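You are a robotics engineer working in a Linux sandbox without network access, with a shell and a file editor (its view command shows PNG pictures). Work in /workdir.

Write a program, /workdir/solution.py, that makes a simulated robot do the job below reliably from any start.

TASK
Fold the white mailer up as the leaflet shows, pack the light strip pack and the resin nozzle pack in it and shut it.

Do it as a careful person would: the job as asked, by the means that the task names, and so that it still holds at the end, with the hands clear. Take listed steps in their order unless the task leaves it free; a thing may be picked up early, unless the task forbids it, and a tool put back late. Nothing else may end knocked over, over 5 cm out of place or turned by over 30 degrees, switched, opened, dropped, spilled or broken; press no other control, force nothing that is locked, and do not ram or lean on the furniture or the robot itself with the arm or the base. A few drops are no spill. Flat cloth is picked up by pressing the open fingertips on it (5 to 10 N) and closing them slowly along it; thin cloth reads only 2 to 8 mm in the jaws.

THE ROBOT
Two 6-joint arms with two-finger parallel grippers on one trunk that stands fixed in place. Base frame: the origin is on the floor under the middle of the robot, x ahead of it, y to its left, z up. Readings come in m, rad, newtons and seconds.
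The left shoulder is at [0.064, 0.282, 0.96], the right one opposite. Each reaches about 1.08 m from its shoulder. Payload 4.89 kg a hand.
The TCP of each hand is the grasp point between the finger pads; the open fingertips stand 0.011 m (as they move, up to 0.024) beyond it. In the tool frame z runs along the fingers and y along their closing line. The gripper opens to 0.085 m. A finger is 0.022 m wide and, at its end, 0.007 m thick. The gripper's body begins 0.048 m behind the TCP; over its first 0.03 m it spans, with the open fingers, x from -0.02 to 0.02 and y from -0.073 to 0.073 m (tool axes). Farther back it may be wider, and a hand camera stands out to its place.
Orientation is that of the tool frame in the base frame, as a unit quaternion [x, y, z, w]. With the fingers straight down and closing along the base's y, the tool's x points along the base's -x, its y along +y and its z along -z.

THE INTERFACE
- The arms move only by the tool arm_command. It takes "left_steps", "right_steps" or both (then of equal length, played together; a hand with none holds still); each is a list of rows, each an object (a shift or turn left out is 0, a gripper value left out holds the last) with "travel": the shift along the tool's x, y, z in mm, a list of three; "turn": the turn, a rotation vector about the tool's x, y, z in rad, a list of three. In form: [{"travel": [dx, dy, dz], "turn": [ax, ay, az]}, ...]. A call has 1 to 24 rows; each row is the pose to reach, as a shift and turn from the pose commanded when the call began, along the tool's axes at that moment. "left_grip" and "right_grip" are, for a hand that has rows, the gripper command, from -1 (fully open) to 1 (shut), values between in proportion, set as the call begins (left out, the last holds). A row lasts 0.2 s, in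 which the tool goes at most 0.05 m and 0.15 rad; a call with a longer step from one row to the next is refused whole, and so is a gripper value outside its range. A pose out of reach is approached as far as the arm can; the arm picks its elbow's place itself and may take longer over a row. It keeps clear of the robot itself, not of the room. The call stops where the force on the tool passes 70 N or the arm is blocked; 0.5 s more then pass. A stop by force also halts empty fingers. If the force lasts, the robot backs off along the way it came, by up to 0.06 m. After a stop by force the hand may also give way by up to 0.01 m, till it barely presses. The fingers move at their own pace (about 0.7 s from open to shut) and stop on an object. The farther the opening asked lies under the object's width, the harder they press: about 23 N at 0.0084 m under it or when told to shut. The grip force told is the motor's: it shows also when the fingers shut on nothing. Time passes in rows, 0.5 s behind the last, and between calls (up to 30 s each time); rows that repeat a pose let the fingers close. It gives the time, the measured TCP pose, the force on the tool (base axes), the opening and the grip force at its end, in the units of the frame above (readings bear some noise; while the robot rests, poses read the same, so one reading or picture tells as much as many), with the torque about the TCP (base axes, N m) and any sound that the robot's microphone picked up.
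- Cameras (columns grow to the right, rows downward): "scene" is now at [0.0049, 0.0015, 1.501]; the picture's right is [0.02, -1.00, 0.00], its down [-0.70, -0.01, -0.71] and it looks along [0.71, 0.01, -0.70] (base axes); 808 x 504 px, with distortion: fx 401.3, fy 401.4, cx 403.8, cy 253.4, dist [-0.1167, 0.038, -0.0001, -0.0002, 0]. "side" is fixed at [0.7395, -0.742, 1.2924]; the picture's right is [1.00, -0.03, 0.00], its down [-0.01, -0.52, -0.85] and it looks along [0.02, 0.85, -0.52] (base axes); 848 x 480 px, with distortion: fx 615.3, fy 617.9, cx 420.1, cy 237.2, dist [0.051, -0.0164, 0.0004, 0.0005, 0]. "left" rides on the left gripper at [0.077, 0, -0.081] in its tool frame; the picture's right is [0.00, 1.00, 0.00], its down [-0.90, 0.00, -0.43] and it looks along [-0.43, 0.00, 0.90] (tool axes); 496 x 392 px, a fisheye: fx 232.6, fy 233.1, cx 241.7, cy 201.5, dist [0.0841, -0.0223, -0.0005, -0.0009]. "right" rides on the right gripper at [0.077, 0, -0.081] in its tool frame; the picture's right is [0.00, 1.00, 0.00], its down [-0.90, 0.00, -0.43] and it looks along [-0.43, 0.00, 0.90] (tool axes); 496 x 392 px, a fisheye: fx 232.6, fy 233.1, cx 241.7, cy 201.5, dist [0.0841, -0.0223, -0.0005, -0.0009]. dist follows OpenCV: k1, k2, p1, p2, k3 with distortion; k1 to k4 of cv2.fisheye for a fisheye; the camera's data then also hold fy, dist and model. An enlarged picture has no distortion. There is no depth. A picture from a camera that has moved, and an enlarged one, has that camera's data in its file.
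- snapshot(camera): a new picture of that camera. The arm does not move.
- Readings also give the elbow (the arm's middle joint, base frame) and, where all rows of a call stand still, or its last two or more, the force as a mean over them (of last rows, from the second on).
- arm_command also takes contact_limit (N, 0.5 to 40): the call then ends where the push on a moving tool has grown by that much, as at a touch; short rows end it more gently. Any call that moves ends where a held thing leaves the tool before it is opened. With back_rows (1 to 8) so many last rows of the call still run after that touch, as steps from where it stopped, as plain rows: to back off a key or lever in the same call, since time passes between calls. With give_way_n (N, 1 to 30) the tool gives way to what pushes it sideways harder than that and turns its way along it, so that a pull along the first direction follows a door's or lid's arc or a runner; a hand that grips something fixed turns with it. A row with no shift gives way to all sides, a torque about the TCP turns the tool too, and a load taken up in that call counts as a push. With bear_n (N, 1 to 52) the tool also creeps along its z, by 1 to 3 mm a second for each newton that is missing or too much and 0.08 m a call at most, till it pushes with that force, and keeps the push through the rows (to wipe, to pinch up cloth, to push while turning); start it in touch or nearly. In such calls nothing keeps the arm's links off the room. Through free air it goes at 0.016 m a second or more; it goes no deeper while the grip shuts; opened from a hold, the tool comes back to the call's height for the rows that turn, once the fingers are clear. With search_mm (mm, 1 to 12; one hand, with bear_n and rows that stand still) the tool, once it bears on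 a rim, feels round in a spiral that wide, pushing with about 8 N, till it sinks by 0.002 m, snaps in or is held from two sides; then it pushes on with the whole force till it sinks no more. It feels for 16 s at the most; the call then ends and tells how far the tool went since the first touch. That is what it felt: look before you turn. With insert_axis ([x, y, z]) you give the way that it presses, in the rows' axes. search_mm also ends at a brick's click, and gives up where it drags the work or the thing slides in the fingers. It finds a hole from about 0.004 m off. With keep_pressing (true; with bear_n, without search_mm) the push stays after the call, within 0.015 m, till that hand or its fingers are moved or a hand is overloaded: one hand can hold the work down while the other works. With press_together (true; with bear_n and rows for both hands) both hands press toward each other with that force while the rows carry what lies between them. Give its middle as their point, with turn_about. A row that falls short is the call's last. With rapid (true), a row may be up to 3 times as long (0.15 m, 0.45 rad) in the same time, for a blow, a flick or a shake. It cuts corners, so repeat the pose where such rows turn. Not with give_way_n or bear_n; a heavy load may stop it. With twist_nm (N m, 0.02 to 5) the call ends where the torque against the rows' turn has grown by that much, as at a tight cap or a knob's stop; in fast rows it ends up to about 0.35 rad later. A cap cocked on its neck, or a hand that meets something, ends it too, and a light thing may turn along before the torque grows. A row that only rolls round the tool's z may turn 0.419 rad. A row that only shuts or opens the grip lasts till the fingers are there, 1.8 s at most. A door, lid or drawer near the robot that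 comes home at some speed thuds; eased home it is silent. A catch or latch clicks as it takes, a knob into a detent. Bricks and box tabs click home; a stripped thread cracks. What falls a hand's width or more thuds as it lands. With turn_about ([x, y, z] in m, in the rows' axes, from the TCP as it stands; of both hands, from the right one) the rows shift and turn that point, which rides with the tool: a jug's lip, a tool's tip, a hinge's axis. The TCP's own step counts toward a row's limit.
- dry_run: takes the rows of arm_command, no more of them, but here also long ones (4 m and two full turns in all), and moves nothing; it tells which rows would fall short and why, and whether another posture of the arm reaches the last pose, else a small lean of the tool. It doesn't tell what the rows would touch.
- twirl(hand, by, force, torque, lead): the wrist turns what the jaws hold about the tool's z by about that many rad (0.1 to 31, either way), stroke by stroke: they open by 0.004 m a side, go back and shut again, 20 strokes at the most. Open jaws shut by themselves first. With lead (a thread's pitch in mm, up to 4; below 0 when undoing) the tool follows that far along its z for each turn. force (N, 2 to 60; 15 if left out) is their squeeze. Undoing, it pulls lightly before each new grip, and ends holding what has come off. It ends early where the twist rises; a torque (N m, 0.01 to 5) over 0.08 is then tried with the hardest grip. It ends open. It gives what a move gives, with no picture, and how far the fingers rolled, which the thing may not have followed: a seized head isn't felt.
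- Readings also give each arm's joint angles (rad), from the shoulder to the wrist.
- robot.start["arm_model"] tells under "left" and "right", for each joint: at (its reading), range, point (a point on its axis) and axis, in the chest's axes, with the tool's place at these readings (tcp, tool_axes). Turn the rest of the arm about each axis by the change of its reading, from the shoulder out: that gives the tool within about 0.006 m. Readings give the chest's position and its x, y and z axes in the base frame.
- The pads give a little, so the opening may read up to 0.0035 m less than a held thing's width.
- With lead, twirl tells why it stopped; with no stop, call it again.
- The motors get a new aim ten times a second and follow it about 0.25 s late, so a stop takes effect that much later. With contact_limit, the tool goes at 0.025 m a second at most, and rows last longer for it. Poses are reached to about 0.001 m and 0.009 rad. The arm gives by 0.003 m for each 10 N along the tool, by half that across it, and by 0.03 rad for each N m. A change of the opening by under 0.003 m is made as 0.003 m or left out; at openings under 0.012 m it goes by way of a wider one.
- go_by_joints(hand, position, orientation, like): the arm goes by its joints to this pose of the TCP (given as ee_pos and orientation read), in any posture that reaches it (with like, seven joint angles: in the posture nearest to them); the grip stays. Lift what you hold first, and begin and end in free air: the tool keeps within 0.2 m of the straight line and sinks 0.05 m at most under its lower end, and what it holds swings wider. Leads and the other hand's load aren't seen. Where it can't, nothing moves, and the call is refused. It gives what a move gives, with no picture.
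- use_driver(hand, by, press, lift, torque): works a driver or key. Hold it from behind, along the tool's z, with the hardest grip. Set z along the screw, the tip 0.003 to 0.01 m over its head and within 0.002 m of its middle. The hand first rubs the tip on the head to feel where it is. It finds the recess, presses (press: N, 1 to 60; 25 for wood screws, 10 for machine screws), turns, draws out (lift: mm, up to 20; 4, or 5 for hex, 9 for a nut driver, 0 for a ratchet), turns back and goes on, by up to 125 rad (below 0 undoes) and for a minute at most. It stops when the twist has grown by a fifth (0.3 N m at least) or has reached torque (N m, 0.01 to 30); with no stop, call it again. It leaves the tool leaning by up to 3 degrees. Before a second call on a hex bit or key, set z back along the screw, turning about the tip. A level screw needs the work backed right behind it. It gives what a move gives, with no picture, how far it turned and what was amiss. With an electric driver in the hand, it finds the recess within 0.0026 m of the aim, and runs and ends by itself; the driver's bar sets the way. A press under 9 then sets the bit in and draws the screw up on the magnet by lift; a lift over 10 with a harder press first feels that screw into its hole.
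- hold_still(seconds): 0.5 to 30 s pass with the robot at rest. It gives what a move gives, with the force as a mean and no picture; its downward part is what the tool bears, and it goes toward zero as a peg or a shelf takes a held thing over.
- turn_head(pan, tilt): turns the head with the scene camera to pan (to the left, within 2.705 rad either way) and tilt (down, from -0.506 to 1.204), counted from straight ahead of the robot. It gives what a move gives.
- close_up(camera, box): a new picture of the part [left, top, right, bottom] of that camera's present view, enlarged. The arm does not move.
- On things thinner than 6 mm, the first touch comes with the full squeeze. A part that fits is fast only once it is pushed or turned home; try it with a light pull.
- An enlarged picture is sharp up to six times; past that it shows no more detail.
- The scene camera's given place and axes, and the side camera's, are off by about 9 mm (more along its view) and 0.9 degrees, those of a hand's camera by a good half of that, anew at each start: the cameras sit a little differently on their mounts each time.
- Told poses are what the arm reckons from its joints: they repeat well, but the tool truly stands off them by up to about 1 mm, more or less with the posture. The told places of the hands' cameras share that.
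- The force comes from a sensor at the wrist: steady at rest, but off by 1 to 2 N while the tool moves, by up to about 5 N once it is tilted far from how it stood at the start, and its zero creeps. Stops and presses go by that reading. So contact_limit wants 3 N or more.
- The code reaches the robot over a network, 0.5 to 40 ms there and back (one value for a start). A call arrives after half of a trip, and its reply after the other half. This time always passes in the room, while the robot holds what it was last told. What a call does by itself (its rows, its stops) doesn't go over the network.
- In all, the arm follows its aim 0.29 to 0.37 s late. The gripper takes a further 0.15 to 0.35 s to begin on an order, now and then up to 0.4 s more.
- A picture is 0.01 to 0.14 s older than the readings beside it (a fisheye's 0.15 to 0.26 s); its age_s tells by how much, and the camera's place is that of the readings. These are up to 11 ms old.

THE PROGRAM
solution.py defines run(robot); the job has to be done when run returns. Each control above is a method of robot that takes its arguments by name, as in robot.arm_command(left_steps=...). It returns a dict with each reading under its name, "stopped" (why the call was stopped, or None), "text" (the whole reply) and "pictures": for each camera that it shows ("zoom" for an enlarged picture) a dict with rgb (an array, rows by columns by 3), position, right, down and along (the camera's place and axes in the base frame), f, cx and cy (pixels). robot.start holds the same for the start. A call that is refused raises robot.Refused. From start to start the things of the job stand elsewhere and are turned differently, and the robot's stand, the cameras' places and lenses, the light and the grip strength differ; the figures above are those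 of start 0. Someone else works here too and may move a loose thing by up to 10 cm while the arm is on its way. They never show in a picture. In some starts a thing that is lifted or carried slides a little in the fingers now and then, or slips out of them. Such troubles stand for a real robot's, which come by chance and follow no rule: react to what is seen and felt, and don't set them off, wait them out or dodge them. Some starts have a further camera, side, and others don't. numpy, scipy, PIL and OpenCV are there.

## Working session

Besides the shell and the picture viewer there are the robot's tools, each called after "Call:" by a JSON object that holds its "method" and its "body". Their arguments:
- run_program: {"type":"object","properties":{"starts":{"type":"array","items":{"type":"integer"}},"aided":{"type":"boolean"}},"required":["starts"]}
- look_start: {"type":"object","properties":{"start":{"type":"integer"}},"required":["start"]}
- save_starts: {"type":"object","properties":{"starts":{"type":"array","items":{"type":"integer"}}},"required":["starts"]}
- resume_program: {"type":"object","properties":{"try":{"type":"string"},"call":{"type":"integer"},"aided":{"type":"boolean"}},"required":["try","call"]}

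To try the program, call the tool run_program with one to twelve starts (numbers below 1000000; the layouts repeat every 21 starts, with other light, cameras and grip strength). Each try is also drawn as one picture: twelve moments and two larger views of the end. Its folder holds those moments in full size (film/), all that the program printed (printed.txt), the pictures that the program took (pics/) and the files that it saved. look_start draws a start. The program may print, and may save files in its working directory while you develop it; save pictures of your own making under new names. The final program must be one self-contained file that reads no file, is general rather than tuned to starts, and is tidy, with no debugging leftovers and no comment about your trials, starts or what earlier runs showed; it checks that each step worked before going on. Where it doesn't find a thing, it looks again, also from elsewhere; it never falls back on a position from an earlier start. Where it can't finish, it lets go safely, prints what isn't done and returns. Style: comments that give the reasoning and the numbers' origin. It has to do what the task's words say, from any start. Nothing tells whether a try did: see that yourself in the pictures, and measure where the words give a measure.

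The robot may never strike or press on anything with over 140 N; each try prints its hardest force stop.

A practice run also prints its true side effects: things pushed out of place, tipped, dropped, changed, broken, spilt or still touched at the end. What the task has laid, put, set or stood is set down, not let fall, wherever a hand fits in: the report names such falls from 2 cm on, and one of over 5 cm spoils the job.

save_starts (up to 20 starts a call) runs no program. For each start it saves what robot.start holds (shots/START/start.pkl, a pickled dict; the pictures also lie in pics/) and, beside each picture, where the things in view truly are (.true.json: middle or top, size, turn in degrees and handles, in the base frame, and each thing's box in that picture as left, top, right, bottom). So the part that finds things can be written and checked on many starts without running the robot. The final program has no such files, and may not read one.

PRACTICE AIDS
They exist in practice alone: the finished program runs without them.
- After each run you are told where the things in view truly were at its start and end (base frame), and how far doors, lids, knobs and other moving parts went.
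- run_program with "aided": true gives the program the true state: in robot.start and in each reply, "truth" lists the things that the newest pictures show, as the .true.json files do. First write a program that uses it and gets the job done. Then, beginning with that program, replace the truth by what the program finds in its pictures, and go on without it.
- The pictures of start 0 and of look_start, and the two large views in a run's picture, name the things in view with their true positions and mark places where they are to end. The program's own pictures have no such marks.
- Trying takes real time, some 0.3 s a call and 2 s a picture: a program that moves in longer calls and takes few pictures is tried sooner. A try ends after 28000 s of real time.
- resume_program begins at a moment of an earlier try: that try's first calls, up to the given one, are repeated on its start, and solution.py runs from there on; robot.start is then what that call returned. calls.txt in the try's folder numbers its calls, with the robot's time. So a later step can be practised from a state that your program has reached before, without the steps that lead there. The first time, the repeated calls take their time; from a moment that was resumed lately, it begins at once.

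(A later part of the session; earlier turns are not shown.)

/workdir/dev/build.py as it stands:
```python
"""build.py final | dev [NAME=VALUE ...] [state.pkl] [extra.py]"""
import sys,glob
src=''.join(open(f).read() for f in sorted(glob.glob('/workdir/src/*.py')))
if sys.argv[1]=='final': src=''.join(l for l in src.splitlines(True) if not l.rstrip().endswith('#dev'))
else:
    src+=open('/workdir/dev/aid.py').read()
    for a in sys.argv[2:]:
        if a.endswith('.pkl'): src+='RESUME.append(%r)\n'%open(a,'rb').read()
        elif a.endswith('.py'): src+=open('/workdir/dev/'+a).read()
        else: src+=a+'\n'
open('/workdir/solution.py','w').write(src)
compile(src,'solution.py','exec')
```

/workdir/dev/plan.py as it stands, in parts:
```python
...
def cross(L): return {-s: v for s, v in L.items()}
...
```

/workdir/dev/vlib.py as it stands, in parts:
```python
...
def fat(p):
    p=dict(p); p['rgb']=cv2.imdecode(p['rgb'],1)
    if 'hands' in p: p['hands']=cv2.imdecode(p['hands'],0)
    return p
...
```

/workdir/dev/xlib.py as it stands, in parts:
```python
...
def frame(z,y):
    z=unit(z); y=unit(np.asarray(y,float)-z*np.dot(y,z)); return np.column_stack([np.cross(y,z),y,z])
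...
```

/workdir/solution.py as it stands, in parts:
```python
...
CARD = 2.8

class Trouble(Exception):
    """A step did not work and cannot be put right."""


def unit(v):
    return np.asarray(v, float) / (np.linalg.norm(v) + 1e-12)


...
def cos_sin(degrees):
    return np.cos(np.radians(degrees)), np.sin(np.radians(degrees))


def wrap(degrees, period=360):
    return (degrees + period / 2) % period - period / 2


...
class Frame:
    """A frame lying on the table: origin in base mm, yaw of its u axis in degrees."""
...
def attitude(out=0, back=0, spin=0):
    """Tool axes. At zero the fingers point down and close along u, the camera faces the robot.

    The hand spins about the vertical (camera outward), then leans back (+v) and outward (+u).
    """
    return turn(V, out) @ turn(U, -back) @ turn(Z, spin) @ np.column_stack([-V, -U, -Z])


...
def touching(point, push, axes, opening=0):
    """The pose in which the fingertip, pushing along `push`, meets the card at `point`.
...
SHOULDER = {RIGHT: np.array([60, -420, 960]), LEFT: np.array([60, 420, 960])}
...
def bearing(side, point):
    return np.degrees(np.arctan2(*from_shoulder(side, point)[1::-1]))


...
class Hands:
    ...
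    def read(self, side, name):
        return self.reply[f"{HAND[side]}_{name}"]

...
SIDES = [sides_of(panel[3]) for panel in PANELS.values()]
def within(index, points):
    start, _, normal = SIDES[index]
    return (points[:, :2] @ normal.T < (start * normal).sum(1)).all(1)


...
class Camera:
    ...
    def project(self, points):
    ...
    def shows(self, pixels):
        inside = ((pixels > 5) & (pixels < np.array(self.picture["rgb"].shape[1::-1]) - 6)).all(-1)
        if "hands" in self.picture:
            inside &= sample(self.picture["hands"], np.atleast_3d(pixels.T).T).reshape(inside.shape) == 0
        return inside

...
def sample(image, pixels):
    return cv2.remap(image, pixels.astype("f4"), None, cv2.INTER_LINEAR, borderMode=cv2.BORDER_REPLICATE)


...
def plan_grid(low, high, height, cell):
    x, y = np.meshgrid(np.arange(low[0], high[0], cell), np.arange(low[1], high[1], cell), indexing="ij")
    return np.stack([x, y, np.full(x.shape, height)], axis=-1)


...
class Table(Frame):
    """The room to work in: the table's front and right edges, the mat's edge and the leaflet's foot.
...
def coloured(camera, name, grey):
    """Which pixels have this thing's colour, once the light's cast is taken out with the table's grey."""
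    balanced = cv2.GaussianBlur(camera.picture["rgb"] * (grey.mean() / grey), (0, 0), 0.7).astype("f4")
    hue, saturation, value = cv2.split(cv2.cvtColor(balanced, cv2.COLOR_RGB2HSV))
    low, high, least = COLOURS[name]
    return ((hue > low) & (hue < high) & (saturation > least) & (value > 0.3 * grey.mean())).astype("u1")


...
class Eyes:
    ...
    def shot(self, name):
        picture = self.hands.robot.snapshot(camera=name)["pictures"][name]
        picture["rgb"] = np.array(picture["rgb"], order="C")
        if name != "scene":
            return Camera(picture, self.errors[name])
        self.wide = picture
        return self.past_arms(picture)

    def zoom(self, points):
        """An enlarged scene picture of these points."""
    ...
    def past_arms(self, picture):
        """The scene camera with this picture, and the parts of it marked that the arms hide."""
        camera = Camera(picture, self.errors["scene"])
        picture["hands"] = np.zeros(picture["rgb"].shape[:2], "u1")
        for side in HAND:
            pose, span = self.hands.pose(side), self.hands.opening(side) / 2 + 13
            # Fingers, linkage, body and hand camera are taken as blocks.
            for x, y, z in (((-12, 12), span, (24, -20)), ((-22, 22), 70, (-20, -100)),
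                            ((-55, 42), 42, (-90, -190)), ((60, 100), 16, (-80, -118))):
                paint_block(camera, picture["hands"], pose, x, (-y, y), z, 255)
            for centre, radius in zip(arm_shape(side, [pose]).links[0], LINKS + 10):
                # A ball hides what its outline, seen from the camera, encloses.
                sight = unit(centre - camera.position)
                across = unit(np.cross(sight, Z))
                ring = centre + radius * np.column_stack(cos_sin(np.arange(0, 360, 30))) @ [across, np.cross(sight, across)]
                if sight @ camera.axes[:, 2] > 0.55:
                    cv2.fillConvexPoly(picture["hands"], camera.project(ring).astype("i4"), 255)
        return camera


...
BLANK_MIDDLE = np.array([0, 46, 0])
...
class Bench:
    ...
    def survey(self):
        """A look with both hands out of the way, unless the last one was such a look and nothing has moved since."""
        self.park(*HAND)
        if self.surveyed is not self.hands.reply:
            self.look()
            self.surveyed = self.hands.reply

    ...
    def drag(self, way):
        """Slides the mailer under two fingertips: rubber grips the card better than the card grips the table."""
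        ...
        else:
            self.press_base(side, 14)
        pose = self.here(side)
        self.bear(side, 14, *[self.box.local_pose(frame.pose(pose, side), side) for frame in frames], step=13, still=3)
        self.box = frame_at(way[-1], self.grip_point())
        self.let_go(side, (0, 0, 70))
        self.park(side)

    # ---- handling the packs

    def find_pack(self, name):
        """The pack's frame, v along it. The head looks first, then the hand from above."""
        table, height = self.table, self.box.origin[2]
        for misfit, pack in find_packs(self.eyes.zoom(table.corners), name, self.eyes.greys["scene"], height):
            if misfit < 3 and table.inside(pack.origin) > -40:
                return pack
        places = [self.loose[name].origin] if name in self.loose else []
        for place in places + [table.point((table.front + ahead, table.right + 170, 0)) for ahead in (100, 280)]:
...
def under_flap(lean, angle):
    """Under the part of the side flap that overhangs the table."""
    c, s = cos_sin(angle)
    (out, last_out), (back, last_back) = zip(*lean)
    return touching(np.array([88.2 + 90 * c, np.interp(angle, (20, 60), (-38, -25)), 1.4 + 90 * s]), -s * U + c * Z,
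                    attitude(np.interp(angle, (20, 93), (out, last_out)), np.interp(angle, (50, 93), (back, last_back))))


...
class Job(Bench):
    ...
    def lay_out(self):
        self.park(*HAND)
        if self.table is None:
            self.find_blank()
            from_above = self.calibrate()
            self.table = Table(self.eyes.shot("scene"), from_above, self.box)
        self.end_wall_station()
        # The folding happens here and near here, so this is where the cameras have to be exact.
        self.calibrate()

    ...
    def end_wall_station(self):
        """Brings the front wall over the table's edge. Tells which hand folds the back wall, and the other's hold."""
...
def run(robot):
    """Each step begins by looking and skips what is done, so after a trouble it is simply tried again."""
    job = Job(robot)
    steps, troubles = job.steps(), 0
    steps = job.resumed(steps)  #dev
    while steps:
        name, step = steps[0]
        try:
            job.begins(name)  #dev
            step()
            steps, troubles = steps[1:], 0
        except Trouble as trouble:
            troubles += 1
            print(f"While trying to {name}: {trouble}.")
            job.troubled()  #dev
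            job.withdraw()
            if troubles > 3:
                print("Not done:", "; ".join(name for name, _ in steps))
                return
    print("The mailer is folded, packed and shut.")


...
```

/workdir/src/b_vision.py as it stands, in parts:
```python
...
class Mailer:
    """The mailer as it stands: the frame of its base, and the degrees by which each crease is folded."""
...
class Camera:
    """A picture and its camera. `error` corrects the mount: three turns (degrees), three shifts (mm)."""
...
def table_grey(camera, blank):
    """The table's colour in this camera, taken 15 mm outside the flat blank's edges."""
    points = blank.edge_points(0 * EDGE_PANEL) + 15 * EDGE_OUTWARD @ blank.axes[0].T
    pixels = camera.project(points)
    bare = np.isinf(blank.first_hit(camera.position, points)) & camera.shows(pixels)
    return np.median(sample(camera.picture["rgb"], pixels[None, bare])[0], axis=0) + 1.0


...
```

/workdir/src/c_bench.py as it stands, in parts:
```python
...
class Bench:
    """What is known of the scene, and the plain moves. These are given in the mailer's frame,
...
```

```bash
cd /workdir && sed -n 208,232p src/b_vision.py; python3 dev/build.py final; awk 'length>120 {print FILENAME": "FNR": "$0}' solution.py; cat dev/vlib.py; sed -n 1,200p dev/aid.py
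```

```text
    return offset, np.clip(peak / (0.12 * white) - 0.5, 0, 1)


def agreement(camera, mailer, part=True, reach=2):
    """How many of the expected edges are in the picture, and how many were expected."""
    shown, _, pixels, step = mailer.edges(camera)
    shown &= part
    return (find_steps(camera, pixels[shown], step[shown], reach)[1].sum(), shown.sum()) if shown.any() else (0, 0)


def fit(scenes, start, spread, reaches):
    """Adjusts parameters till the edges fit. `scenes` turns them into (camera, mailer) pairs.

    `spread` is how far each may be off at the outset; the search narrows through `reaches` (pixels).
    """
    start, spread = np.array(start, float), np.array(spread, float)
    shift = np.zeros(len(start))
    for reach in reaches:
        slopes, misses, strengths = [], [], []
        nudged = [scenes(start + spread * (shift + 0.01 * row)) for row in np.eye(len(start))]
        for k, (camera, mailer) in enumerate(scenes(start + spread * shift)):
            shown, face, pixels, step = mailer.edges(camera)
            if shown.any():
                offset, strength = find_steps(camera, pixels[shown], step[shown], reach)
                moved = np.array([pairs[k][0].project(pairs[k][1].edge_points(face)) for pairs in nudged]) - pixels
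solution.py: 699:         sight = camera.axes @ np.r_[(pixels.mean(0) - [camera.picture["cx"], camera.picture["cy"]]), camera.picture["f"]]
solution.py: 748:                 ring = centre + radius * np.column_stack(cos_sin(np.arange(0, 360, 30))) @ [across, np.cross(sight, across)]
solution.py: 847:         frames = [Frame(SHOULDER[side], yaw - 90) for yaw in np.linspace(bearing(side, start[0]), bearing(side, end[0]), 5)]
solution.py: 1081:             """The place nearest to square, by the edge and next to the mat that has 20 mm of room, else the roomiest."""
solution.py: 1082:             grid = product([0] if skew else range(0, 101, 20), range(-135, 400, 15), [0] if skew else range(-75, 76, 15))
solution.py: 1115:             ends = [np.r_[frame.point(-54 * V), self.box.yaw + wrap(frame.yaw - self.box.yaw)] for frame in (self.box, goal)]
solution.py: 1417:                     attitude(np.interp(angle, (20, 93), (out, last_out)), np.interp(angle, (50, 93), (back, last_back))))
import sys,glob,pickle,json,time,numpy as np,cv2
sys.path.insert(0,'/workdir/dev')
exec(''.join(open(f).read() for f in sorted(glob.glob('/workdir/src/*.py'))))
np.set_printoptions(precision=2,suppress=True,linewidth=200)
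def overlay(cam,m,k=1.0,reach=2):
    im=cv2.resize(cam.picture['rgb'][...,::-1],None,fx=k,fy=k,interpolation=cv2.INTER_CUBIC).copy()
    sh,f,px,st=m.edges(cam); off,s=find_steps(cam,px[sh],st[sh],reach)
    for p,q in zip(px[sh],s): cv2.circle(im,tuple(int(v) for v in np.round(((p+0.5)*k-0.5)*8)),10,(0,200,0) if q>0.5 else (0,0,255),-1,cv2.LINE_AA,3)
    return im
def true_frame(T):
    # averages all flat panel centres for finer resolution
    m=[t for t in T if t['name']=='white mailer'][0]; c=np.array(m['centre'])*1000
    loc={'inner wall':(183.0,0),'wall top':(150.6,0),'outer wall':(117.6,0)}
    P=[(0,0)];Q=[c[:2]]
    for t in T:
        n=t['name'].replace('white mailer ','')
        if abs(t.get('now',9))>2: continue
        p={'front wall':(0,-83.6),'back wall':(0,83.6),'lid':(0,165.35),'tuck flap':(0,243.9)}.get(n)
        for k,v in loc.items():
            if n.endswith(k): p=(v[0]*(1 if n.startswith('right') else -1),0)
        if p: P.append(p);Q.append(np.array(t['centre'][:2])*1000)
    P=np.array(P,float)@[1,1j];Q=np.array(Q)@[1,1j]
    if len(P)<3: return Frame([*c[:2],730],m['yaw'])
    r=((Q-Q.mean())*(P-P.mean()).conj()).sum(); r/=abs(r); o=Q.mean()-r*P.mean()
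    return Frame([o.real,o.imag,730],np.degrees(np.angle(r)))
def stream(r):
    f=open(f'/workdir/runs/{r}/data.pkl','rb'); out=[]
    while True:
        try: out.append(pickle.load(f))
        except EOFError: return out
def fat(p):
    p=dict(p); p['rgb']=cv2.imdecode(p['rgb'],1)
    if 'hands' in p: p['hands']=cv2.imdecode(p['hands'],0)
    return p
def pic(r,n):
    p=json.load(open(f'/workdir/runs/{r}/pics/{n}.json')); p['rgb']=cv2.imread(f'/workdir/runs/{r}/pics/{n}.png')[...,::-1].copy(); return p


# ================================ development hooks ================================
import pickle, time
np.set_printoptions(precision=1, suppress=True, linewidth=200)
RESUME = []
QUIET = False
SHORT = {'front wall': 'front', 'back wall': 'back', 'lid': 'lid', 'tuck flap': 'tuck'}
for s_ in ('right ', 'left '):
    for a_, b_ in (('front ear', 'front ear'), ('back ear', 'back ear'), ('lid wing', 'wing'), ('outer wall', 'wall'), ('wall top', 'top'), ('inner wall', 'inner')):
        SHORT[s_ + a_] = s_ + b_
def ab(n): return n if ' ' not in n else n[0].upper() + {'front ear': 'fe', 'back ear': 'be', 'wing': 'wing', 'wall': 'out', 'top': 'top', 'inner': 'in'}[n.split(' ', 1)[1]]
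def t_angles(T): return {SHORT[t['name'][13:]]: t['now'] for t in T if 'now' in t and t['name'][13:] in SHORT}
def t_thing(T, name='white mailer'):
    for t in T:
        if t['name'] == name: return t
ARM_MODEL = {'left': {'at': [-0.03421, 0.32201, 0.0, 1.42384, 1.74411, 1.56765, -0.03264], 'range': [[-2.96706, 2.96706], [-1.65806, 1.95477], [0.0, 0.0], [0.03491, 2.86234], [-1.15192, 4.76475], [-2.96706, 2.96706], [-3.05433, 3.05433]], 'point': [[0.06, 0.42, 0.0], [0.0647, 0.2821, 0.0], [0.0647, 0.2821, 0.0], [0.1947, 0.4176, 0.4031], [0.5805, 0.4308, 0.3348], [0.5848, 0.3038, 0.3348], [0.6846, 0.3069, 0.2346]], 'axis': [[0.0, 0.0, -1.0], [-0.0341, 0.9994, 0.0], [0.0, 0.0, 0.0], [-0.0341, 0.9994, 0.0], [0.0341, -0.9994, 0.0], [0.9994, 0.0341, -0.0019], [0.0018, 0.0032, 1.0]], 'slides': [False, False, False, False, False, False, False], 'tcp': [0.6843, 0.3065, 0.0926], 'tool_axes': [[-1.0, -0.0015, 0.0018], [-0.0015, 1.0, -0.0032], [-0.0018, -0.0032, -1.0]]}, 'right': {'at': [-0.12095, 0.29339, 0.0, 1.65667, 1.94883, 1.57149, -0.1206], 'range': [[-2.96706, 2.96706], [-1.65806, 1.95477], [0.0, 0.0], [0.03491, 2.86234], [-1.15192, 4.76475], [-2.96706, 2.96706], [-3.05433, 3.05433]], 'point': [[0.06, -0.42, 0.0], [0.0766, -0.283, 0.0], [0.0766, -0.283, 0.0], [0.1828, -0.4279, 0.4068], [0.5443, -0.4718, 0.2617], [0.5597, -0.3457, 0.2617], [0.6588, -0.3579, 0.1616]], 'axis': [[0.0, 0.0, 1.0], [0.1206, 0.9927, 0.0], [0.0, 0.0, 0.0], [0.1206, 0.9927, 0.0], [-0.1206, -0.9927, 0.0], [-0.9927, 0.1206, 0.0012], [-0.0013, -0.0006, -1.0]], 'slides': [False, False, False, False, False, False, False], 'tcp': [0.6586, -0.3579, 0.0195], 'tool_axes': [[-1.0, 0.0004, 0.0013], [0.0004, 1.0, -0.0006], [-0.0013, -0.0006, -1.0]]}}
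class Proxy:
    def __init__(s, r): s.r = r; s.start = {'arm_model': ARM_MODEL, **r.start}; s.Refused = r.Refused; s.n = 0; s.T = r.start.get('truth', []); s.t0 = time.time()
    def __getattr__(s, k):
        f = getattr(s.r, k)
        def g(**a):
            s.n += 1; r = f(**a)
            if k in ('snapshot', 'close_up'): s.T = r.get('truth', [])
            return r
        return g
def note(*a):
    with open('full.log', 'a') as f: print(*a, file=f)
def keep(kind, **d):
    with open('data.pkl', 'ab') as f: pickle.dump((kind, d), f)
def slim(p):
    p = {k: v for k, v in p.items() if k != 'white'}
    p['rgb'] = cv2.imencode('.png', p['rgb'])[1]
    if 'hands' in p: p['hands'] = cv2.imencode('.png', p['hands'])[1]
    return p
def truth_text(self, box):
    T = self.hands.robot.T; m = t_thing(T); A = t_angles(T)
    d = '' if m is None else ' box %s %.0f t%s' % (box.local(np.array(m['centre']) * 1000).round().astype(int), wrap(m['yaw'] - box.yaw), m['tilt'])
    old = getattr(self, 'old', {}); ch = {k: v for k, v in A.items() if abs(v - old.get(k, 0)) >= 1.5}
    self.old = {**old, **ch}
    return d + ' ' + ' '.join(f'{ab(k)}={v:.0f}' for k, v in ch.items())
def _log(self, tag, side=RIGHT):
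    H = self.hands; p, R = self.box.local_pose(H.pose(side), side); w = H.opening(side)
    F = self.box.axes.T @ H.force(side) * [side, 1, 1]
    if not QUIET: self.eyes.zoom(self.box.point([(-200, -110, 0), (200, 110, 220)]))
    note(f"  {tag}: #{H.robot.n} t={H.reply['time_s']:.0f}", (p + R @ [0, 0, tip_depth(w)]).round().astype(int), 'F', F.round().astype(int), 'w%.0f' % w + ('' if QUIET else truth_text(self, self.box)))
def _seen(self, camera, creases, box, folds, share):
    T = self.hands.robot.T; A = t_angles(T)
    keep('look', n=self.hands.robot.n, pic=slim(camera.picture), error=self.eyes.errors['scene'], box=(self.box.origin, self.box.yaw), folds=dict(self.folds), creases=creases, truth=T)
    err = ' '.join(f'{ab(k)}:{folds[k]:.0f}/{A.get(k, np.nan):.0f}' for k in folds if k in creases or abs(folds[k] - A.get(k, folds[k])) > 5)
    note(f'  look #{self.hands.robot.n} {share:.2f} moved', self.box.local(box.origin)[:2].round().astype(int), '%.1f' % (box.yaw - self.box.yaw), '|' + truth_text(self, box), '|', err)
def _calibrated(self, pictures, first, x, scenes):
    keep('cal', pics=[slim(p) for p in pictures], first=slim(first.picture), x=x, truth=self.hands.robot.T)
    note('  calibrated', x[:4], np.round(x[4:], 2).tolist(), ['%.2f' % (a / max(b, 1)) for a, b in (agreement(*p) for p in scenes(x))], truth_text(self, Frame(x[:3], x[3])))
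def _pack_seen(self, camera, name, height, found):
    t = t_thing(self.hands.robot.T, name); H = self.hands
    keep('pack', n=H.robot.n, pic=slim(camera.picture), error=self.eyes.errors[HAND[self.lead]], name=name, height=height, grey=self.eyes.greys[HAND[self.lead]], truth=t, pose=H.pose(self.lead))
    s = '' if t is None else 'true %s %.0f t%s' % (self.box.local(np.array(t['centre']) * 1000).round(), wrap(t['yaw'] - self.box.yaw - 90, 180), t['tilt'])
    note(f'  {name} #{H.robot.n}', s, ['%.1f %s %.0f' % (m, self.box.local(f.origin)[:2], wrap(f.yaw - self.box.yaw, 180)) for m, f in found[:2]])
def _begins(self, name):
    H = self.hands; e = self.eyes
    st = dict(name=name, time=H.reply['time_s'], n=H.robot.n, box=(self.box.origin, self.box.yaw), folds=self.folds, unsure=self.unsure, table=self.table and vars(self.table), errors=e.errors, greys=e.greys,
              wide=e.wide and {**{k: v for k, v in e.wide.items() if k != 'white'}, 'rgb': e.wide['rgb'].shape}, aim=H.aim, clicks=(H.clicks, self.clicks_before), old=getattr(self, 'old', {}),
              turn=self.turn, lead=self.lead, loose={k: (f.origin, f.yaw) for k, f in self.loose.items()})
    pickle.dump(st, open('state_%d.pkl' % H.robot.n, 'wb'))
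    note(f"== {name} #{H.robot.n} t={H.reply['time_s']:.0f} real {time.time() - H.robot.t0:.0f}", st['table'] and {k: round(float(v), 1) for k, v in st['table'].items() if np.ndim(v) == 0} if 'front and' in name else '')
def _resumed(self, steps):
    if not RESUME: return steps
    st = min(map(pickle.loads, RESUME), key=lambda st: sum(np.linalg.norm(st['aim'][s][0] - self.hands.pose(s)[0]) for s in HAND) + abs(st.get('time', self.hands.reply['time_s']) - self.hands.reply['time_s']))
    self.hands.robot.n = st['n']; self.box = Frame(*st['box']); self.folds = st['folds']; self.unsure = st.get('unsure', set()); self.old = st['old']
    self.hands.clicks, self.clicks_before = st.get('clicks', (0, {}))
    if st['table']: self.table = Table.__new__(Table); vars(self.table).update(st['table'])
    self.turn, self.lead, self.loose = st['turn'], st['lead'], {k: Frame(*f) for k, f in st['loose'].items()}
    e = self.eyes; e.errors = st['errors']; e.greys = st['greys']; e.wide = st['wide'] and {**st['wide'], 'rgb': np.zeros(st['wide']['rgb'], 'u1')}; self.hands.aim = st['aim']
    steps = self.steps()
    return steps[[n for n, _ in steps].index(st['name']):]
def _troubled(self):
    import traceback, sys
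    note('TROUBLE', sys.exc_info()[1], [f'{f.name}:{f.lineno}' for f in traceback.extract_tb(sys.exc_info()[2])][1:])
    if self.eyes.wide: self.log('trouble')
    self.count = getattr(self, 'count', 0) + 1
    if self.count > MAX_TROUBLES: raise SystemExit
MAX_TROUBLES = 1
def setup(robot):
    p = Proxy(robot); job = Job(p); job.resumed(job.steps()); H = job.hands
    H.aim = {s: H.pose(s) for s in HAND}
    return p, job, H
def true_box(job):
    job.eyes.zoom(job.box.point([(-200, -110, 0), (200, 110, 220)])); m = t_thing(job.hands.robot.T)
    job.box = Frame([m['centre'][0]*1000, m['centre'][1]*1000, 730], m['yaw'])
def fine(job, tag, side):
    H = job.hands; p, R = job.box.local_pose(H.pose(side), side); w = H.opening(side)
    F = job.box.axes.T @ H.force(side) * [side, 1, 1]
    job.eyes.zoom(job.box.point([(-200, -110, 0), (200, 110, 220)])); A = t_angles(H.robot.T)
    o, t, i = (A.get(f'{HAND[side]} {n}', np.nan) for n in ('wall', 'top', 'inner'))
    tab = np.array([88.2, 1.4]) + 58.9 * np.array(cos_sin(o)) + 7 * np.array(cos_sin(o + t)) + 59.2 * np.array(cos_sin(o + t + i))
    note(f"  {tag}: #{H.robot.n}", (p + R @ [0, 0, tip_depth(w)]).round(1), 'F', F.round().astype(int), 'w%.1f g%.1f' % (w, H.read(side, 'grip_force')), 'out %.1f top %.1f in %.1f' % (o, t, i), 'tab', tab.round(1),
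         'fe %.0f be %.0f front %.1f back %.1f' % tuple(A.get(k, np.nan) for k in (f'{HAND[side]} front ear', f'{HAND[side]} back ear', 'front', 'back')))
Bench.fine = fine
Bench.log = _log; Bench.seen = _seen; Bench.calibrated = _calibrated; Bench.pack_seen = _pack_seen; Bench.begins = _begins; Bench.resumed = _resumed; Bench.troubled = _troubled
Bench.touched = lambda self, p, w: note('  felt %.1f w%.0f' % ((p[0] + p[1] @ [0, 0, tip_depth(w)])[2] - CARD, w))
_call = Hands.call
def _logged_call(self, rows, openings, options):
    why = _call(self, rows, openings, options)
    heard = re.findall('heard:.*', self.reply['text'])
    if heard: note('    #%d' % self.robot.n, heard)
    with open('calls.log', 'a') as f:
        extra = [l for l in self.reply['text'].split('\n') if not re.match(r'(left_|right_|time_s|chest|head|truth|(left|right) joints allow)', l)]
        f.write('#%d t=%.1f %s n=%d %s %s e=%s F=%s | %s\n' % (self.robot.n, self.reply['time_s'], list(rows), len(next(iter(rows.values()))), openings, {k: v for k, v in options.items() if k != 'insert_axis'},
                [(self.pose(s)[0] - self.aim[s][0]).round(1).tolist() for s in rows], [self.force(s).round().tolist() for s in HAND], ' '.join(extra)[:400]))
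    return why
Hands.call = _logged_call
_run = run
def run(robot):
    p = Proxy(robot)
    try: _run(p)
    except SystemExit: pass
    note('END #%d real %.0f' % (p.n, time.time() - p.t0))
```

```bash
cd /workdir && cp -r src /tmp/src091_before && python3 - <<'EOF'
import re
def sub(path, old, new):
    s = open(path).read()
    assert s.count(old) == 1, (path, old, s.count(old))
    open(path, 'w').write(s.replace(old, new))

a, b, c, d = ('src/%s.py' % n for n in ('a_core', 'b_vision', 'c_bench', 'd_job'))
s = open(a).read()
open(a, 'w').write('''"""Folds the white mailer as its leaflet shows, packs the two cartons in it and shuts it.

A hinged model of the mailer is fitted to the edges in the pictures. That gives its place and the angle
of each crease, so every fold is measured after it is made. The card is too thin to be picked off the
table: the blank is slid to the table's edge, where a finger gets under it. From then on one hand holds
it down while the other takes a panel round its crease, far enough past upright to allow for the spring.

Lengths are in mm, angles in degrees and forces in newtons. A pose is a pair: the TCP and the tool's axes.
"""
''' + s)
sub(a, '''class Trouble(Exception):
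    """A step did not work and cannot be put right."""
''', '''class Trouble(Exception):
    """A step did not work, and has to be begun anew."""


class Impasse(Trouble):
    """A trouble that trying again would only make worse."""
''')
sub(b, '''        sight = camera.axes @ np.r_[(pixels.mean(0) - [camera.picture["cx"], camera.picture["cy"]]), camera.picture["f"]]
''', '''        picture = camera.picture
        sight = camera.axes @ np.r_[pixels.mean(0) - [picture["cx"], picture["cy"]], picture["f"]]
''')
sub(b, '''                ring = centre + radius * np.column_stack(cos_sin(np.arange(0, 360, 30))) @ [across, np.cross(sight, across)]
''', '''                ring = centre + radius * circle @ [across, np.cross(sight, across)]
''')
sub(b, '''        picture["hands"] = np.zeros(picture["rgb"].shape[:2], "u1")
''', '''        picture["hands"] = np.zeros(picture["rgb"].shape[:2], "u1")
        circle = np.column_stack(cos_sin(np.arange(0, 360, 30)))
''')
sub(c, '''        frames = [Frame(SHOULDER[side], yaw - 90) for yaw in np.linspace(bearing(side, start[0]), bearing(side, end[0]), 5)]
''', '''        yaws = np.linspace(bearing(side, start[0]), bearing(side, end[0]), 5)
        frames = [Frame(SHOULDER[side], yaw - 90) for yaw in yaws]
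''')
sub(c, '''            """The place nearest to square, by the edge and next to the mat that has 20 mm of room, else the roomiest."""
            grid = product([0] if skew else range(0, 101, 20), range(-135, 400, 15), [0] if skew else range(-75, 76, 15))
''', '''            """Of the places with 20 mm of room, the squarest and nearest to edge and mat; else the roomiest."""
            aheads, swings = ([0], [0]) if skew else (range(0, 101, 20), range(-75, 76, 15))
            grid = product(aheads, range(-135, 400, 15), swings)
''')
sub(c, '''            ends = [np.r_[frame.point(-54 * V), self.box.yaw + wrap(frame.yaw - self.box.yaw)] for frame in (self.box, goal)]
''', '''            yaw = self.box.yaw
            ends = [np.r_[frame.point(-54 * V), yaw + wrap(frame.yaw - yaw)] for frame in (self.box, goal)]
''')
sub(d, '''    return touching(np.array([88.2 + 90 * c, np.interp(angle, (20, 60), (-38, -25)), 1.4 + 90 * s]), -s * U + c * Z,
                    attitude(np.interp(angle, (20, 93), (out, last_out)), np.interp(angle, (50, 93), (back, last_back))))
''', '''    axes = attitude(np.interp(angle, (20, 93), (out, last_out)), np.interp(angle, (50, 93), (back, last_back)))
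    point = np.array([88.2 + 90 * c, np.interp(angle, (20, 60), (-38, -25)), 1.4 + 90 * s])
    return touching(point, -s * U + c * Z, axes)
''')
sub(c, '''    # ---- handling the packs
''', '''    def under_duster(self):
        """The points of the flat blank, 4 mm apart, on which the duster lies."""
        grid = plan_grid((-212, -112), (213, 270), CARD, 4).reshape(-1, 3)
        grid = grid[np.any([within(index, grid) for index in range(len(SIDES))], axis=0)]
        camera = self.eyes.zoom(self.box.point(grid))
        pixels = camera.project(self.box.point(grid))
        yellow = sample(coloured(camera, "duster", self.eyes.greys["scene"]), pixels.reshape(1, -1, 2))[0]
        return grid[(yellow > 0) & camera.shows(pixels)]

    def draw_from_under_duster(self):
        """Draws the blank away 25 mm at a time. A duster that comes along is caught, and is not pulled any farther."""
        covered = self.under_duster()
        # Under 25 points (4 square cm) is a mere fringe, or the blur of a cloth that lies beside the card.
        while len(covered) > 25:
            start = np.r_[self.box.point(BLANK_MIDDLE), self.box.yaw]
            away = self.box.axes @ unit((BLANK_MIDDLE - covered.mean(0)) * (1, 1, 0))
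            try:
                self.drag(np.linspace(start, start + np.r_[25 * away, 0], 3))
                self.survey()
            except Trouble as trouble:
                raise Impasse(f"the blank does not come out from under the duster: {trouble}") from trouble
            before, covered = covered, self.under_duster()
            if len(covered) > 0.8 * len(before):
                raise Impasse("the duster is caught on the blank")

    # ---- handling the packs
''')
sub(d, '''            self.table = Table(self.eyes.shot("scene"), from_above, self.box)
        self.end_wall_station()
''', '''            self.table = Table(self.eyes.shot("scene"), from_above, self.box)
            self.draw_from_under_duster()
        self.end_wall_station()
''')
sub(d, '''        except Trouble as trouble:
            troubles += 1
''', '''        except (Trouble, robot.Refused, ValueError, IndexError, cv2.error) as trouble:
            # The last three come of a picture in which there is nothing to measure.
            troubles += 1
''')
sub(d, '''            if troubles > 3:
''', '''            if troubles > 3 or isinstance(trouble, Impasse):
''')
EOF
python3 dev/build.py final; awk 'length>120 {print FILENAME": "FNR": "$0}' solution.py; ls runs | grep -E "^0(58|59|69|75|80|85)" | tr '\n' ' '
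```

```text
058_start0 058_start1 058_start10 058_start11 058_start2 058_start4 058_start5 058_start6 058_start7 058_start8 059_start10 059_start12 059_start14 059_start15 059_start17 059_start18 059_start19 059_start20 059_start4 059_start5 059_start6 069_start105 069_start106 069_start107 069_start108 069_start109 069_start115 069_start117 069_start118 069_start119 069_start120 075_start0 075_start11 075_start19 075_start20 075_start3 075_start41 080_start20 080_start41 080_start62 080_start9 085_start17 085_start20 085_start41 085_start62 
```

```bash
cd /workdir && cat > dev/dus.py <<'EOF'
exec(open('/workdir/dev/vlib.py').read())
import os
for r in sorted(os.listdir('/workdir/runs')):
    if not os.path.exists(f'/workdir/runs/{r}/data.pkl'): continue
    f=open(f'/workdir/runs/{r}/data.pkl','rb'); out=[]
    while len(out)<2:
        try: k,d=pickle.load(f)
        except Exception: break
        if k!='cal': continue
        x=d['x']
        if len(x)!=16: break
        box=Frame(x[:3],x[3]); cam=Camera(fat(d['first']),x[10:]); grey=table_grey(cam,Mailer(box,{}))
        class E:
            greys={'scene':grey}
            def zoom(s,p): return cam
        class B: eyes=E()
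        b=B(); b.box=box
        c=Bench.under_duster(b); out.append(len(c))
    if out: print(r,out,end='; ')
EOF
python3 dev/dus.py
```

```text
038_start6 [0, 0]; 041_start11 [0]; 041_start7 [0]; 043_start11 [0, 0]; 043_start7 [0, 0]; 046_start8 [0]; 046_start9 [200, 62]; 047_start8 [0, 0]; 047_start9 [199]; 048_start12 [0, 0]; 048_start17 [0, 0]; 056_start13 [0, 0]; 056_start16 [0, 0]; 056_start3 [0, 0]; 058_start0 [0, 0]; 058_start1 [0, 0]; 058_start11 [0, 0]; 058_start2 [0, 0]; 058_start6 [0]; 058_start7 [0, 0]; 058_start8 [0, 0]; 059_start10 [0, 0]; 059_start12 [0, 0]; 059_start14 [0, 0]; 059_start15 [0, 0]; 059_start17 [0, 0]; 059_start18 [0, 0]; 059_start19 [0, 0]; 059_start4 [0, 0]; 059_start5 [0, 0]; 059_start6 [0, 0]; 069_start105 [0, 0]; 069_start106 [0, 0]; 069_start107 [0, 0]; 069_start108 [0, 0]; 069_start109 [0, 0]; 069_start115 [0, 0]; 069_start117 [0, 0]; 069_start118 [0, 0]; 069_start119 [0, 0]; 069_start120 [0, 0]; 075_start0 [0, 0]; 075_start11 [0]; 075_start19 [0, 0]; 075_start20 [0]; 075_start3 [0, 0]; 075_start41 [0, 0]; 077_start0 [0, 0]; 077_start11 [0, 0]; 077_start20 [0, 0]; 077_start41 [0, 0]; 080_start20 [0, 0]; 080_start41 [0, 0]; 080_start62 [0, 0]; 080_start9 [203, 337]; 081_start9 [205]; 082_start9 [205]; 083_start9 [203]; 084_start9 [206]; 085_start17 [0, 0]; 085_start20 [0]; 085_start41 [0, 0]; 085_start62 [0, 0]; 086_start30 [210]; 086_start51 [201]; 086_start72 [203]; 086_start9 [204]; 
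```

```bash
cd /workdir && python3 dev/build.py final && cp solution.py /tmp/sol091.py && python3 -m pyflakes solution.py 2>&1 | head
```

```text
python3.13: No module named pyflakes
```

Call:
{"method": "run_program", "body": {"starts": [300,301,302,303,304,305,306,307,308,309,310,311]}}

```text
start 300: the program ran to its end; ended at 1061 s after 467 calls; force stops 0; side effects: none; picture: runs/091_start300/film.png
truly, at the start (base frame, m): white mailer middle [0.749, -0.057, 0.731], turned -85.0 degrees; light strip pack middle [0.735, -0.316, 0.738], turned -42.0 degrees; white mailer inside top [0.753, -0.056, 0.733], turned -85.0 degrees; resin nozzle pack middle [0.893, -0.248, 0.738], turned -79.0 degrees; white mailer left inner wall middle [0.731, 0.126, 0.731], turned to 0.0 degrees (shut 90.0, open 0.0); white mailer left wall top middle [0.735, 0.094, 0.731], turned to 0.0 degrees (shut 90.0, open 0.0); white mailer left outer wall middle [0.738, 0.061, 0.731], turned to -0.0 degrees (shut 90.0, open 0.0); white mailer left front ear middle [0.657, 0.044, 0.731], turned to -0.0 degrees (shut 90.0, open 0.0); white mailer left back ear middle [0.82, 0.059, 0.731], turned to 0.0 degrees (shut 90.0, open 0.0); white mailer front wall middle [0.666, -0.064, 0.731], turned to 0.0 degrees (shut 90.0, open 0.0); white mailer left lid wing middle [0.905, 0.057, 0.731], turned to 0.0 degrees (shut 90.0, open 0.0); white mailer right inner wall middle [0.766, -0.239, 0.731], turned to 0.0 degrees (shut 90.0, open 0.0); white mailer back wall middle [0.832, -0.049, 0.731], turned to -0.0 degrees (shut 90.0, open 0.0); white mailer right wall top middle [0.763, -0.207, 0.731], turned to 0.0 degrees (shut 90.0, open 0.0); white mailer right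 front ear middle [0.677, -0.173, 0.731], turned to -0.0 degrees (shut 90.0, open 0.0); white mailer right outer wall middle [0.76, -0.174, 0.731], turned to -0.0 degrees (shut 90.0, open 0.0)
truly, at the end (base frame, m): white mailer middle [0.665, 0.047, 0.731], turned -88.0 degrees; light strip pack middle [0.666, 0.001, 0.741], turned 2.0 degrees; white mailer inside top [0.669, 0.047, 0.733], turned -88.0 degrees; resin nozzle pack middle [0.667, 0.068, 0.741], turned 2.0 degrees; water bottle middle [0.36, -0.7, 0.976], turned -180.0 degrees; rinsing glass middle [0.36, -0.84, 0.938], turned -180.0 degrees; blue polish bottle middle [0.67, 0.725, 0.767], turned -90.0 degrees; white paint jar middle [0.48, -0.71, 0.69], turned -105.0 degrees; paint drawer middle [0.32, -0.757, 0.698], slid to 0.0 (shut 0.0, open 0.33); duster middle [0.836, 0.466, 0.746], its own corners [[0.791, 0.57, 0.733], [0.886, 0.51, 0.733], [0.779, 0.372, 0.733], [0.861, 0.462, 0.747]], 27% lying open
truly, parts that move: white mailer left inner wall turns from 90 (shut) to 0 (open) degrees: 0 at the start, 0 to 120.8 on the way, 92.5 at the end; white mailer left wall top turns from 90 (shut) to 0 (open) degrees: 0 at the start, -0.2 to 88.2 on the way, 86.8 at the end; white mailer left outer wall turns from 90 (shut) to 0 (open) degrees: -0 at the start, -0 to 91.7 on the way, 89.5 at the end; white mailer left front ear turns from 90 (shut) to 0 (open) degrees: -0 at the start, -18.6 to 149.8 on the way, 89.5 at the end; white mailer left back ear turns from 90 (shut) to 0 (open) degrees: 0 at the start, -13 to 145.7 on the way, 89.5 at the end; white mailer front wall turns from 90 (shut) to 0 (open) degrees: 0 at the start, 0 to 143 on the way, 89.5 at the end; white mailer left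 lid wing turns from 90 (shut) to 0 (open) degrees: 0 at the start, 0 to 153.1 on the way, 91.2 at the end; white mailer right inner wall turns from 90 (shut) to 0 (open) degrees: 0 at the start, 0 to 100.3 on the way, 87.3 at the end
The mailer is folded, packed and shut.

start 301: the program ran to its end; ended at 1192 s after 512 calls; force stops 0; side effects: none; picture: runs/091_start301/film.png
truly, at the start (base frame, m): white mailer middle [0.8, -0.012, 0.731], turned 42.0 degrees; light strip pack middle [0.811, -0.276, 0.738], turned 71.0 degrees; white mailer inside top [0.798, -0.009, 0.733], turned 42.0 degrees; resin nozzle pack middle [0.986, -0.298, 0.738], turned 64.0 degrees; white mailer tuck flap middle [0.637, 0.169, 0.731], turned to -0.0 degrees (shut 90.0, open 0.0); white mailer lid middle [0.689, 0.111, 0.731], turned to -0.0 degrees (shut 90.0, open 0.0); white mailer left lid wing middle [0.616, 0.045, 0.731], turned to 0.0 degrees (shut 90.0, open 0.0); white mailer back wall middle [0.744, 0.05, 0.731], turned to -0.0 degrees (shut 90.0, open 0.0); white mailer right lid wing middle [0.762, 0.177, 0.731], turned to 0.0 degrees (shut 90.0, open 0.0); white mailer left back ear middle [0.665, -0.024, 0.731], turned to 0.0 degrees (shut 90.0, open 0.0); white mailer right back ear middle [0.826, 0.122, 0.731], turned to 0.0 degrees (shut 90.0, open 0.0); white mailer left outer wall middle [0.713, -0.091, 0.731], turned to -0.0 degrees (shut 90.0, open 0.0); water bottle middle [0.36, -0.7, 0.976], turned -180.0 degrees; white mailer left wall top middle [0.688, -0.113, 0.731], turned to 0.0 degrees (shut 90.0, open 0.0); water bottle cap middle [0.36, -0.7, 1.051], turned 180.0 degrees; white mailer left inner wall middle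 [0.664, -0.135, 0.731], turned to 0.0 degrees (shut 90.0, open 0.0)
truly, at the end (base frame, m): white mailer middle [0.661, 0.04, 0.731], turned -86.0 degrees; light strip pack middle [0.666, 0.0, 0.741], turned 7.0 degrees; white mailer inside top [0.665, 0.041, 0.733], turned -86.0 degrees; resin nozzle pack middle [0.657, 0.061, 0.741], turned 5.0 degrees; water bottle middle [0.36, -0.7, 0.976], turned -180.0 degrees; water bottle cap middle [0.36, -0.7, 1.051], turned 180.0 degrees; rinsing glass middle [0.36, -0.84, 0.938], turned -180.0 degrees; blue polish bottle middle [0.67, 0.725, 0.767], turned -90.0 degrees; white paint jar middle [0.48, -0.71, 0.69], turned -105.0 degrees; paint drawer middle [0.32, -0.757, 0.698], slid to 0.0 (shut 0.0, open 0.33); duster middle [0.836, 0.466, 0.746], its own corners [[0.791, 0.57, 0.733], [0.886, 0.51, 0.733], [0.779, 0.372, 0.733], [0.861, 0.462, 0.747]], 27% lying open
truly, parts that move: white mailer tuck flap turns from 90 (shut) to 0 (open) degrees: -0 at the start, -0 to 106.1 on the way, 90 at the end; white mailer lid turns from 90 (shut) to 0 (open) degrees: -0 at the start, -24.6 to 89.5 on the way, 89.5 at the end; white mailer left lid wing turns from 90 (shut) to 0 (open) degrees: 0 at the start, 0 to 149.2 on the way, 89 at the end; white mailer back wall turns from 90 (shut) to 0 (open) degrees: -0 at the start, -0 to 142.6 on the way, 90.7 at the end; white mailer right lid wing turns from 90 (shut) to 0 (open) degrees: 0 at the start, 0 to 152.7 on the way, 91.1 at the end; white mailer left back ear turns from 90 (shut) to 0 (open) degrees: 0 at the start, -13.5 to 144.9 on the way, 89.5 at the end; white mailer right back ear turns from 90 (shut) to 0 (open) degrees: 0 at the start, -13.5 to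 146.4 on the way, 89.5 at the end; white mailer left outer wall turns from 90 (shut) to 0 (open) degrees: -0 at the start, -0 to 92.1 on the way, 89.5 at the end
The mailer is folded, packed and shut.

start 302: the program ran to its end; ended at 1186 s after 510 calls; force stops 0; side effects: none; picture: runs/091_start302/film.png
truly, at the start (base frame, m): white mailer middle [0.821, 0.107, 0.732], turned 67.0 degrees; light strip pack middle [0.869, -0.229, 0.738], turned 62.0 degrees; white mailer inside top [0.817, 0.109, 0.734], turned 67.0 degrees; resin nozzle pack middle [0.707, -0.334, 0.738], turned -102.0 degrees; white mailer lid middle [0.668, 0.172, 0.733], turned to 0.0 degrees (shut 90.0, open 0.0); white mailer tuck flap middle [0.596, 0.202, 0.733], turned to -0.0 degrees (shut 90.0, open 0.0); white mailer right lid wing middle [0.706, 0.263, 0.733], turned to 0.0 degrees (shut 90.0, open 0.0); white mailer back wall middle [0.743, 0.14, 0.733], turned to 0.0 degrees (shut 90.0, open 0.0); white mailer left lid wing middle [0.629, 0.081, 0.732], turned to -0.0 degrees (shut 90.0, open 0.0); white mailer right back ear middle [0.787, 0.239, 0.733], turned to -0.0 degrees (shut 90.0, open 0.0); white mailer left back ear middle [0.703, 0.039, 0.732], turned to 0.0 degrees (shut 90.0, open 0.0); white mailer left inner wall middle [0.749, -0.061, 0.732], turned to 0.0 degrees (shut 90.0, open 0.0); white mailer left wall top middle [0.762, -0.032, 0.732], turned to 0.0 degrees (shut 90.0, open 0.0); white mailer right outer wall middle [0.866, 0.216, 0.733], turned to 0.0 degrees (shut 90.0, open 0.0); white mailer left outer wall middle [0.775, -0.001, 0.732], turned to 0.2 degrees (shut 90.0, open 0.0); white mailer right wall top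 middle [0.879, 0.246, 0.733], turned to 0.0 degrees (shut 90.0, open 0.0)
truly, at the end (base frame, m): white mailer middle [0.666, 0.04, 0.731], turned -86.0 degrees; light strip pack middle [0.672, -0.002, 0.741], turned 7.0 degrees; white mailer inside top [0.67, 0.04, 0.733], turned -86.0 degrees; resin nozzle pack middle [0.665, 0.059, 0.741], turned -175.0 degrees; water bottle middle [0.36, -0.7, 0.976], turned 180.0 degrees; rinsing glass middle [0.36, -0.84, 0.938], turned 180.0 degrees; white paint jar middle [0.48, -0.71, 0.69], turned -105.0 degrees; blue paint jar cap middle [0.38, -0.73, 0.707], turned -105.0 degrees; blue polish bottle middle [0.67, 0.725, 0.767], turned -90.0 degrees; paint drawer middle [0.32, -0.757, 0.698], slid to 0.0 (shut 0.0, open 0.33); duster middle [0.836, 0.465, 0.746], its own corners [[0.791, 0.57, 0.733], [0.886, 0.509, 0.733], [0.779, 0.371, 0.733], [0.861, 0.462, 0.747]], 27% lying open
truly, parts that move: white mailer lid turns from 90 (shut) to 0 (open) degrees: 0 at the start, -24.3 to 89.6 on the way, 89.6 at the end; white mailer tuck flap turns from 90 (shut) to 0 (open) degrees: -0 at the start, -0 to 109.8 on the way, 90 at the end; white mailer right lid wing turns from 90 (shut) to 0 (open) degrees: 0 at the start, 0 to 154.9 on the way, 92.4 at the end; white mailer back wall turns from 90 (shut) to 0 (open) degrees: 0 at the start, 0 to 142.3 on the way, 90.6 at the end; white mailer left lid wing turns from 90 (shut) to 0 (open) degrees: -0 at the start, -0 to 151.2 on the way, 90.2 at the end; white mailer right back ear turns from 90 (shut) to 0 (open) degrees: -0 at the start, -12.9 to 146.5 on the way, 89.5 at the end; white mailer left back ear turns from 90 (shut) to 0 (open) degrees: 0 at the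 start, -12.9 to 146.2 on the way, 89.5 at the end; white mailer left inner wall turns from 90 (shut) to 0 (open) degrees: 0 at the start, 0 to 117 on the way, 92.3 at the end
The mailer is folded, packed and shut.

start 303: the program ran to its end; ended at 58 s after 33 calls; force stops 0; side effects: none; picture: runs/091_start303/film.png
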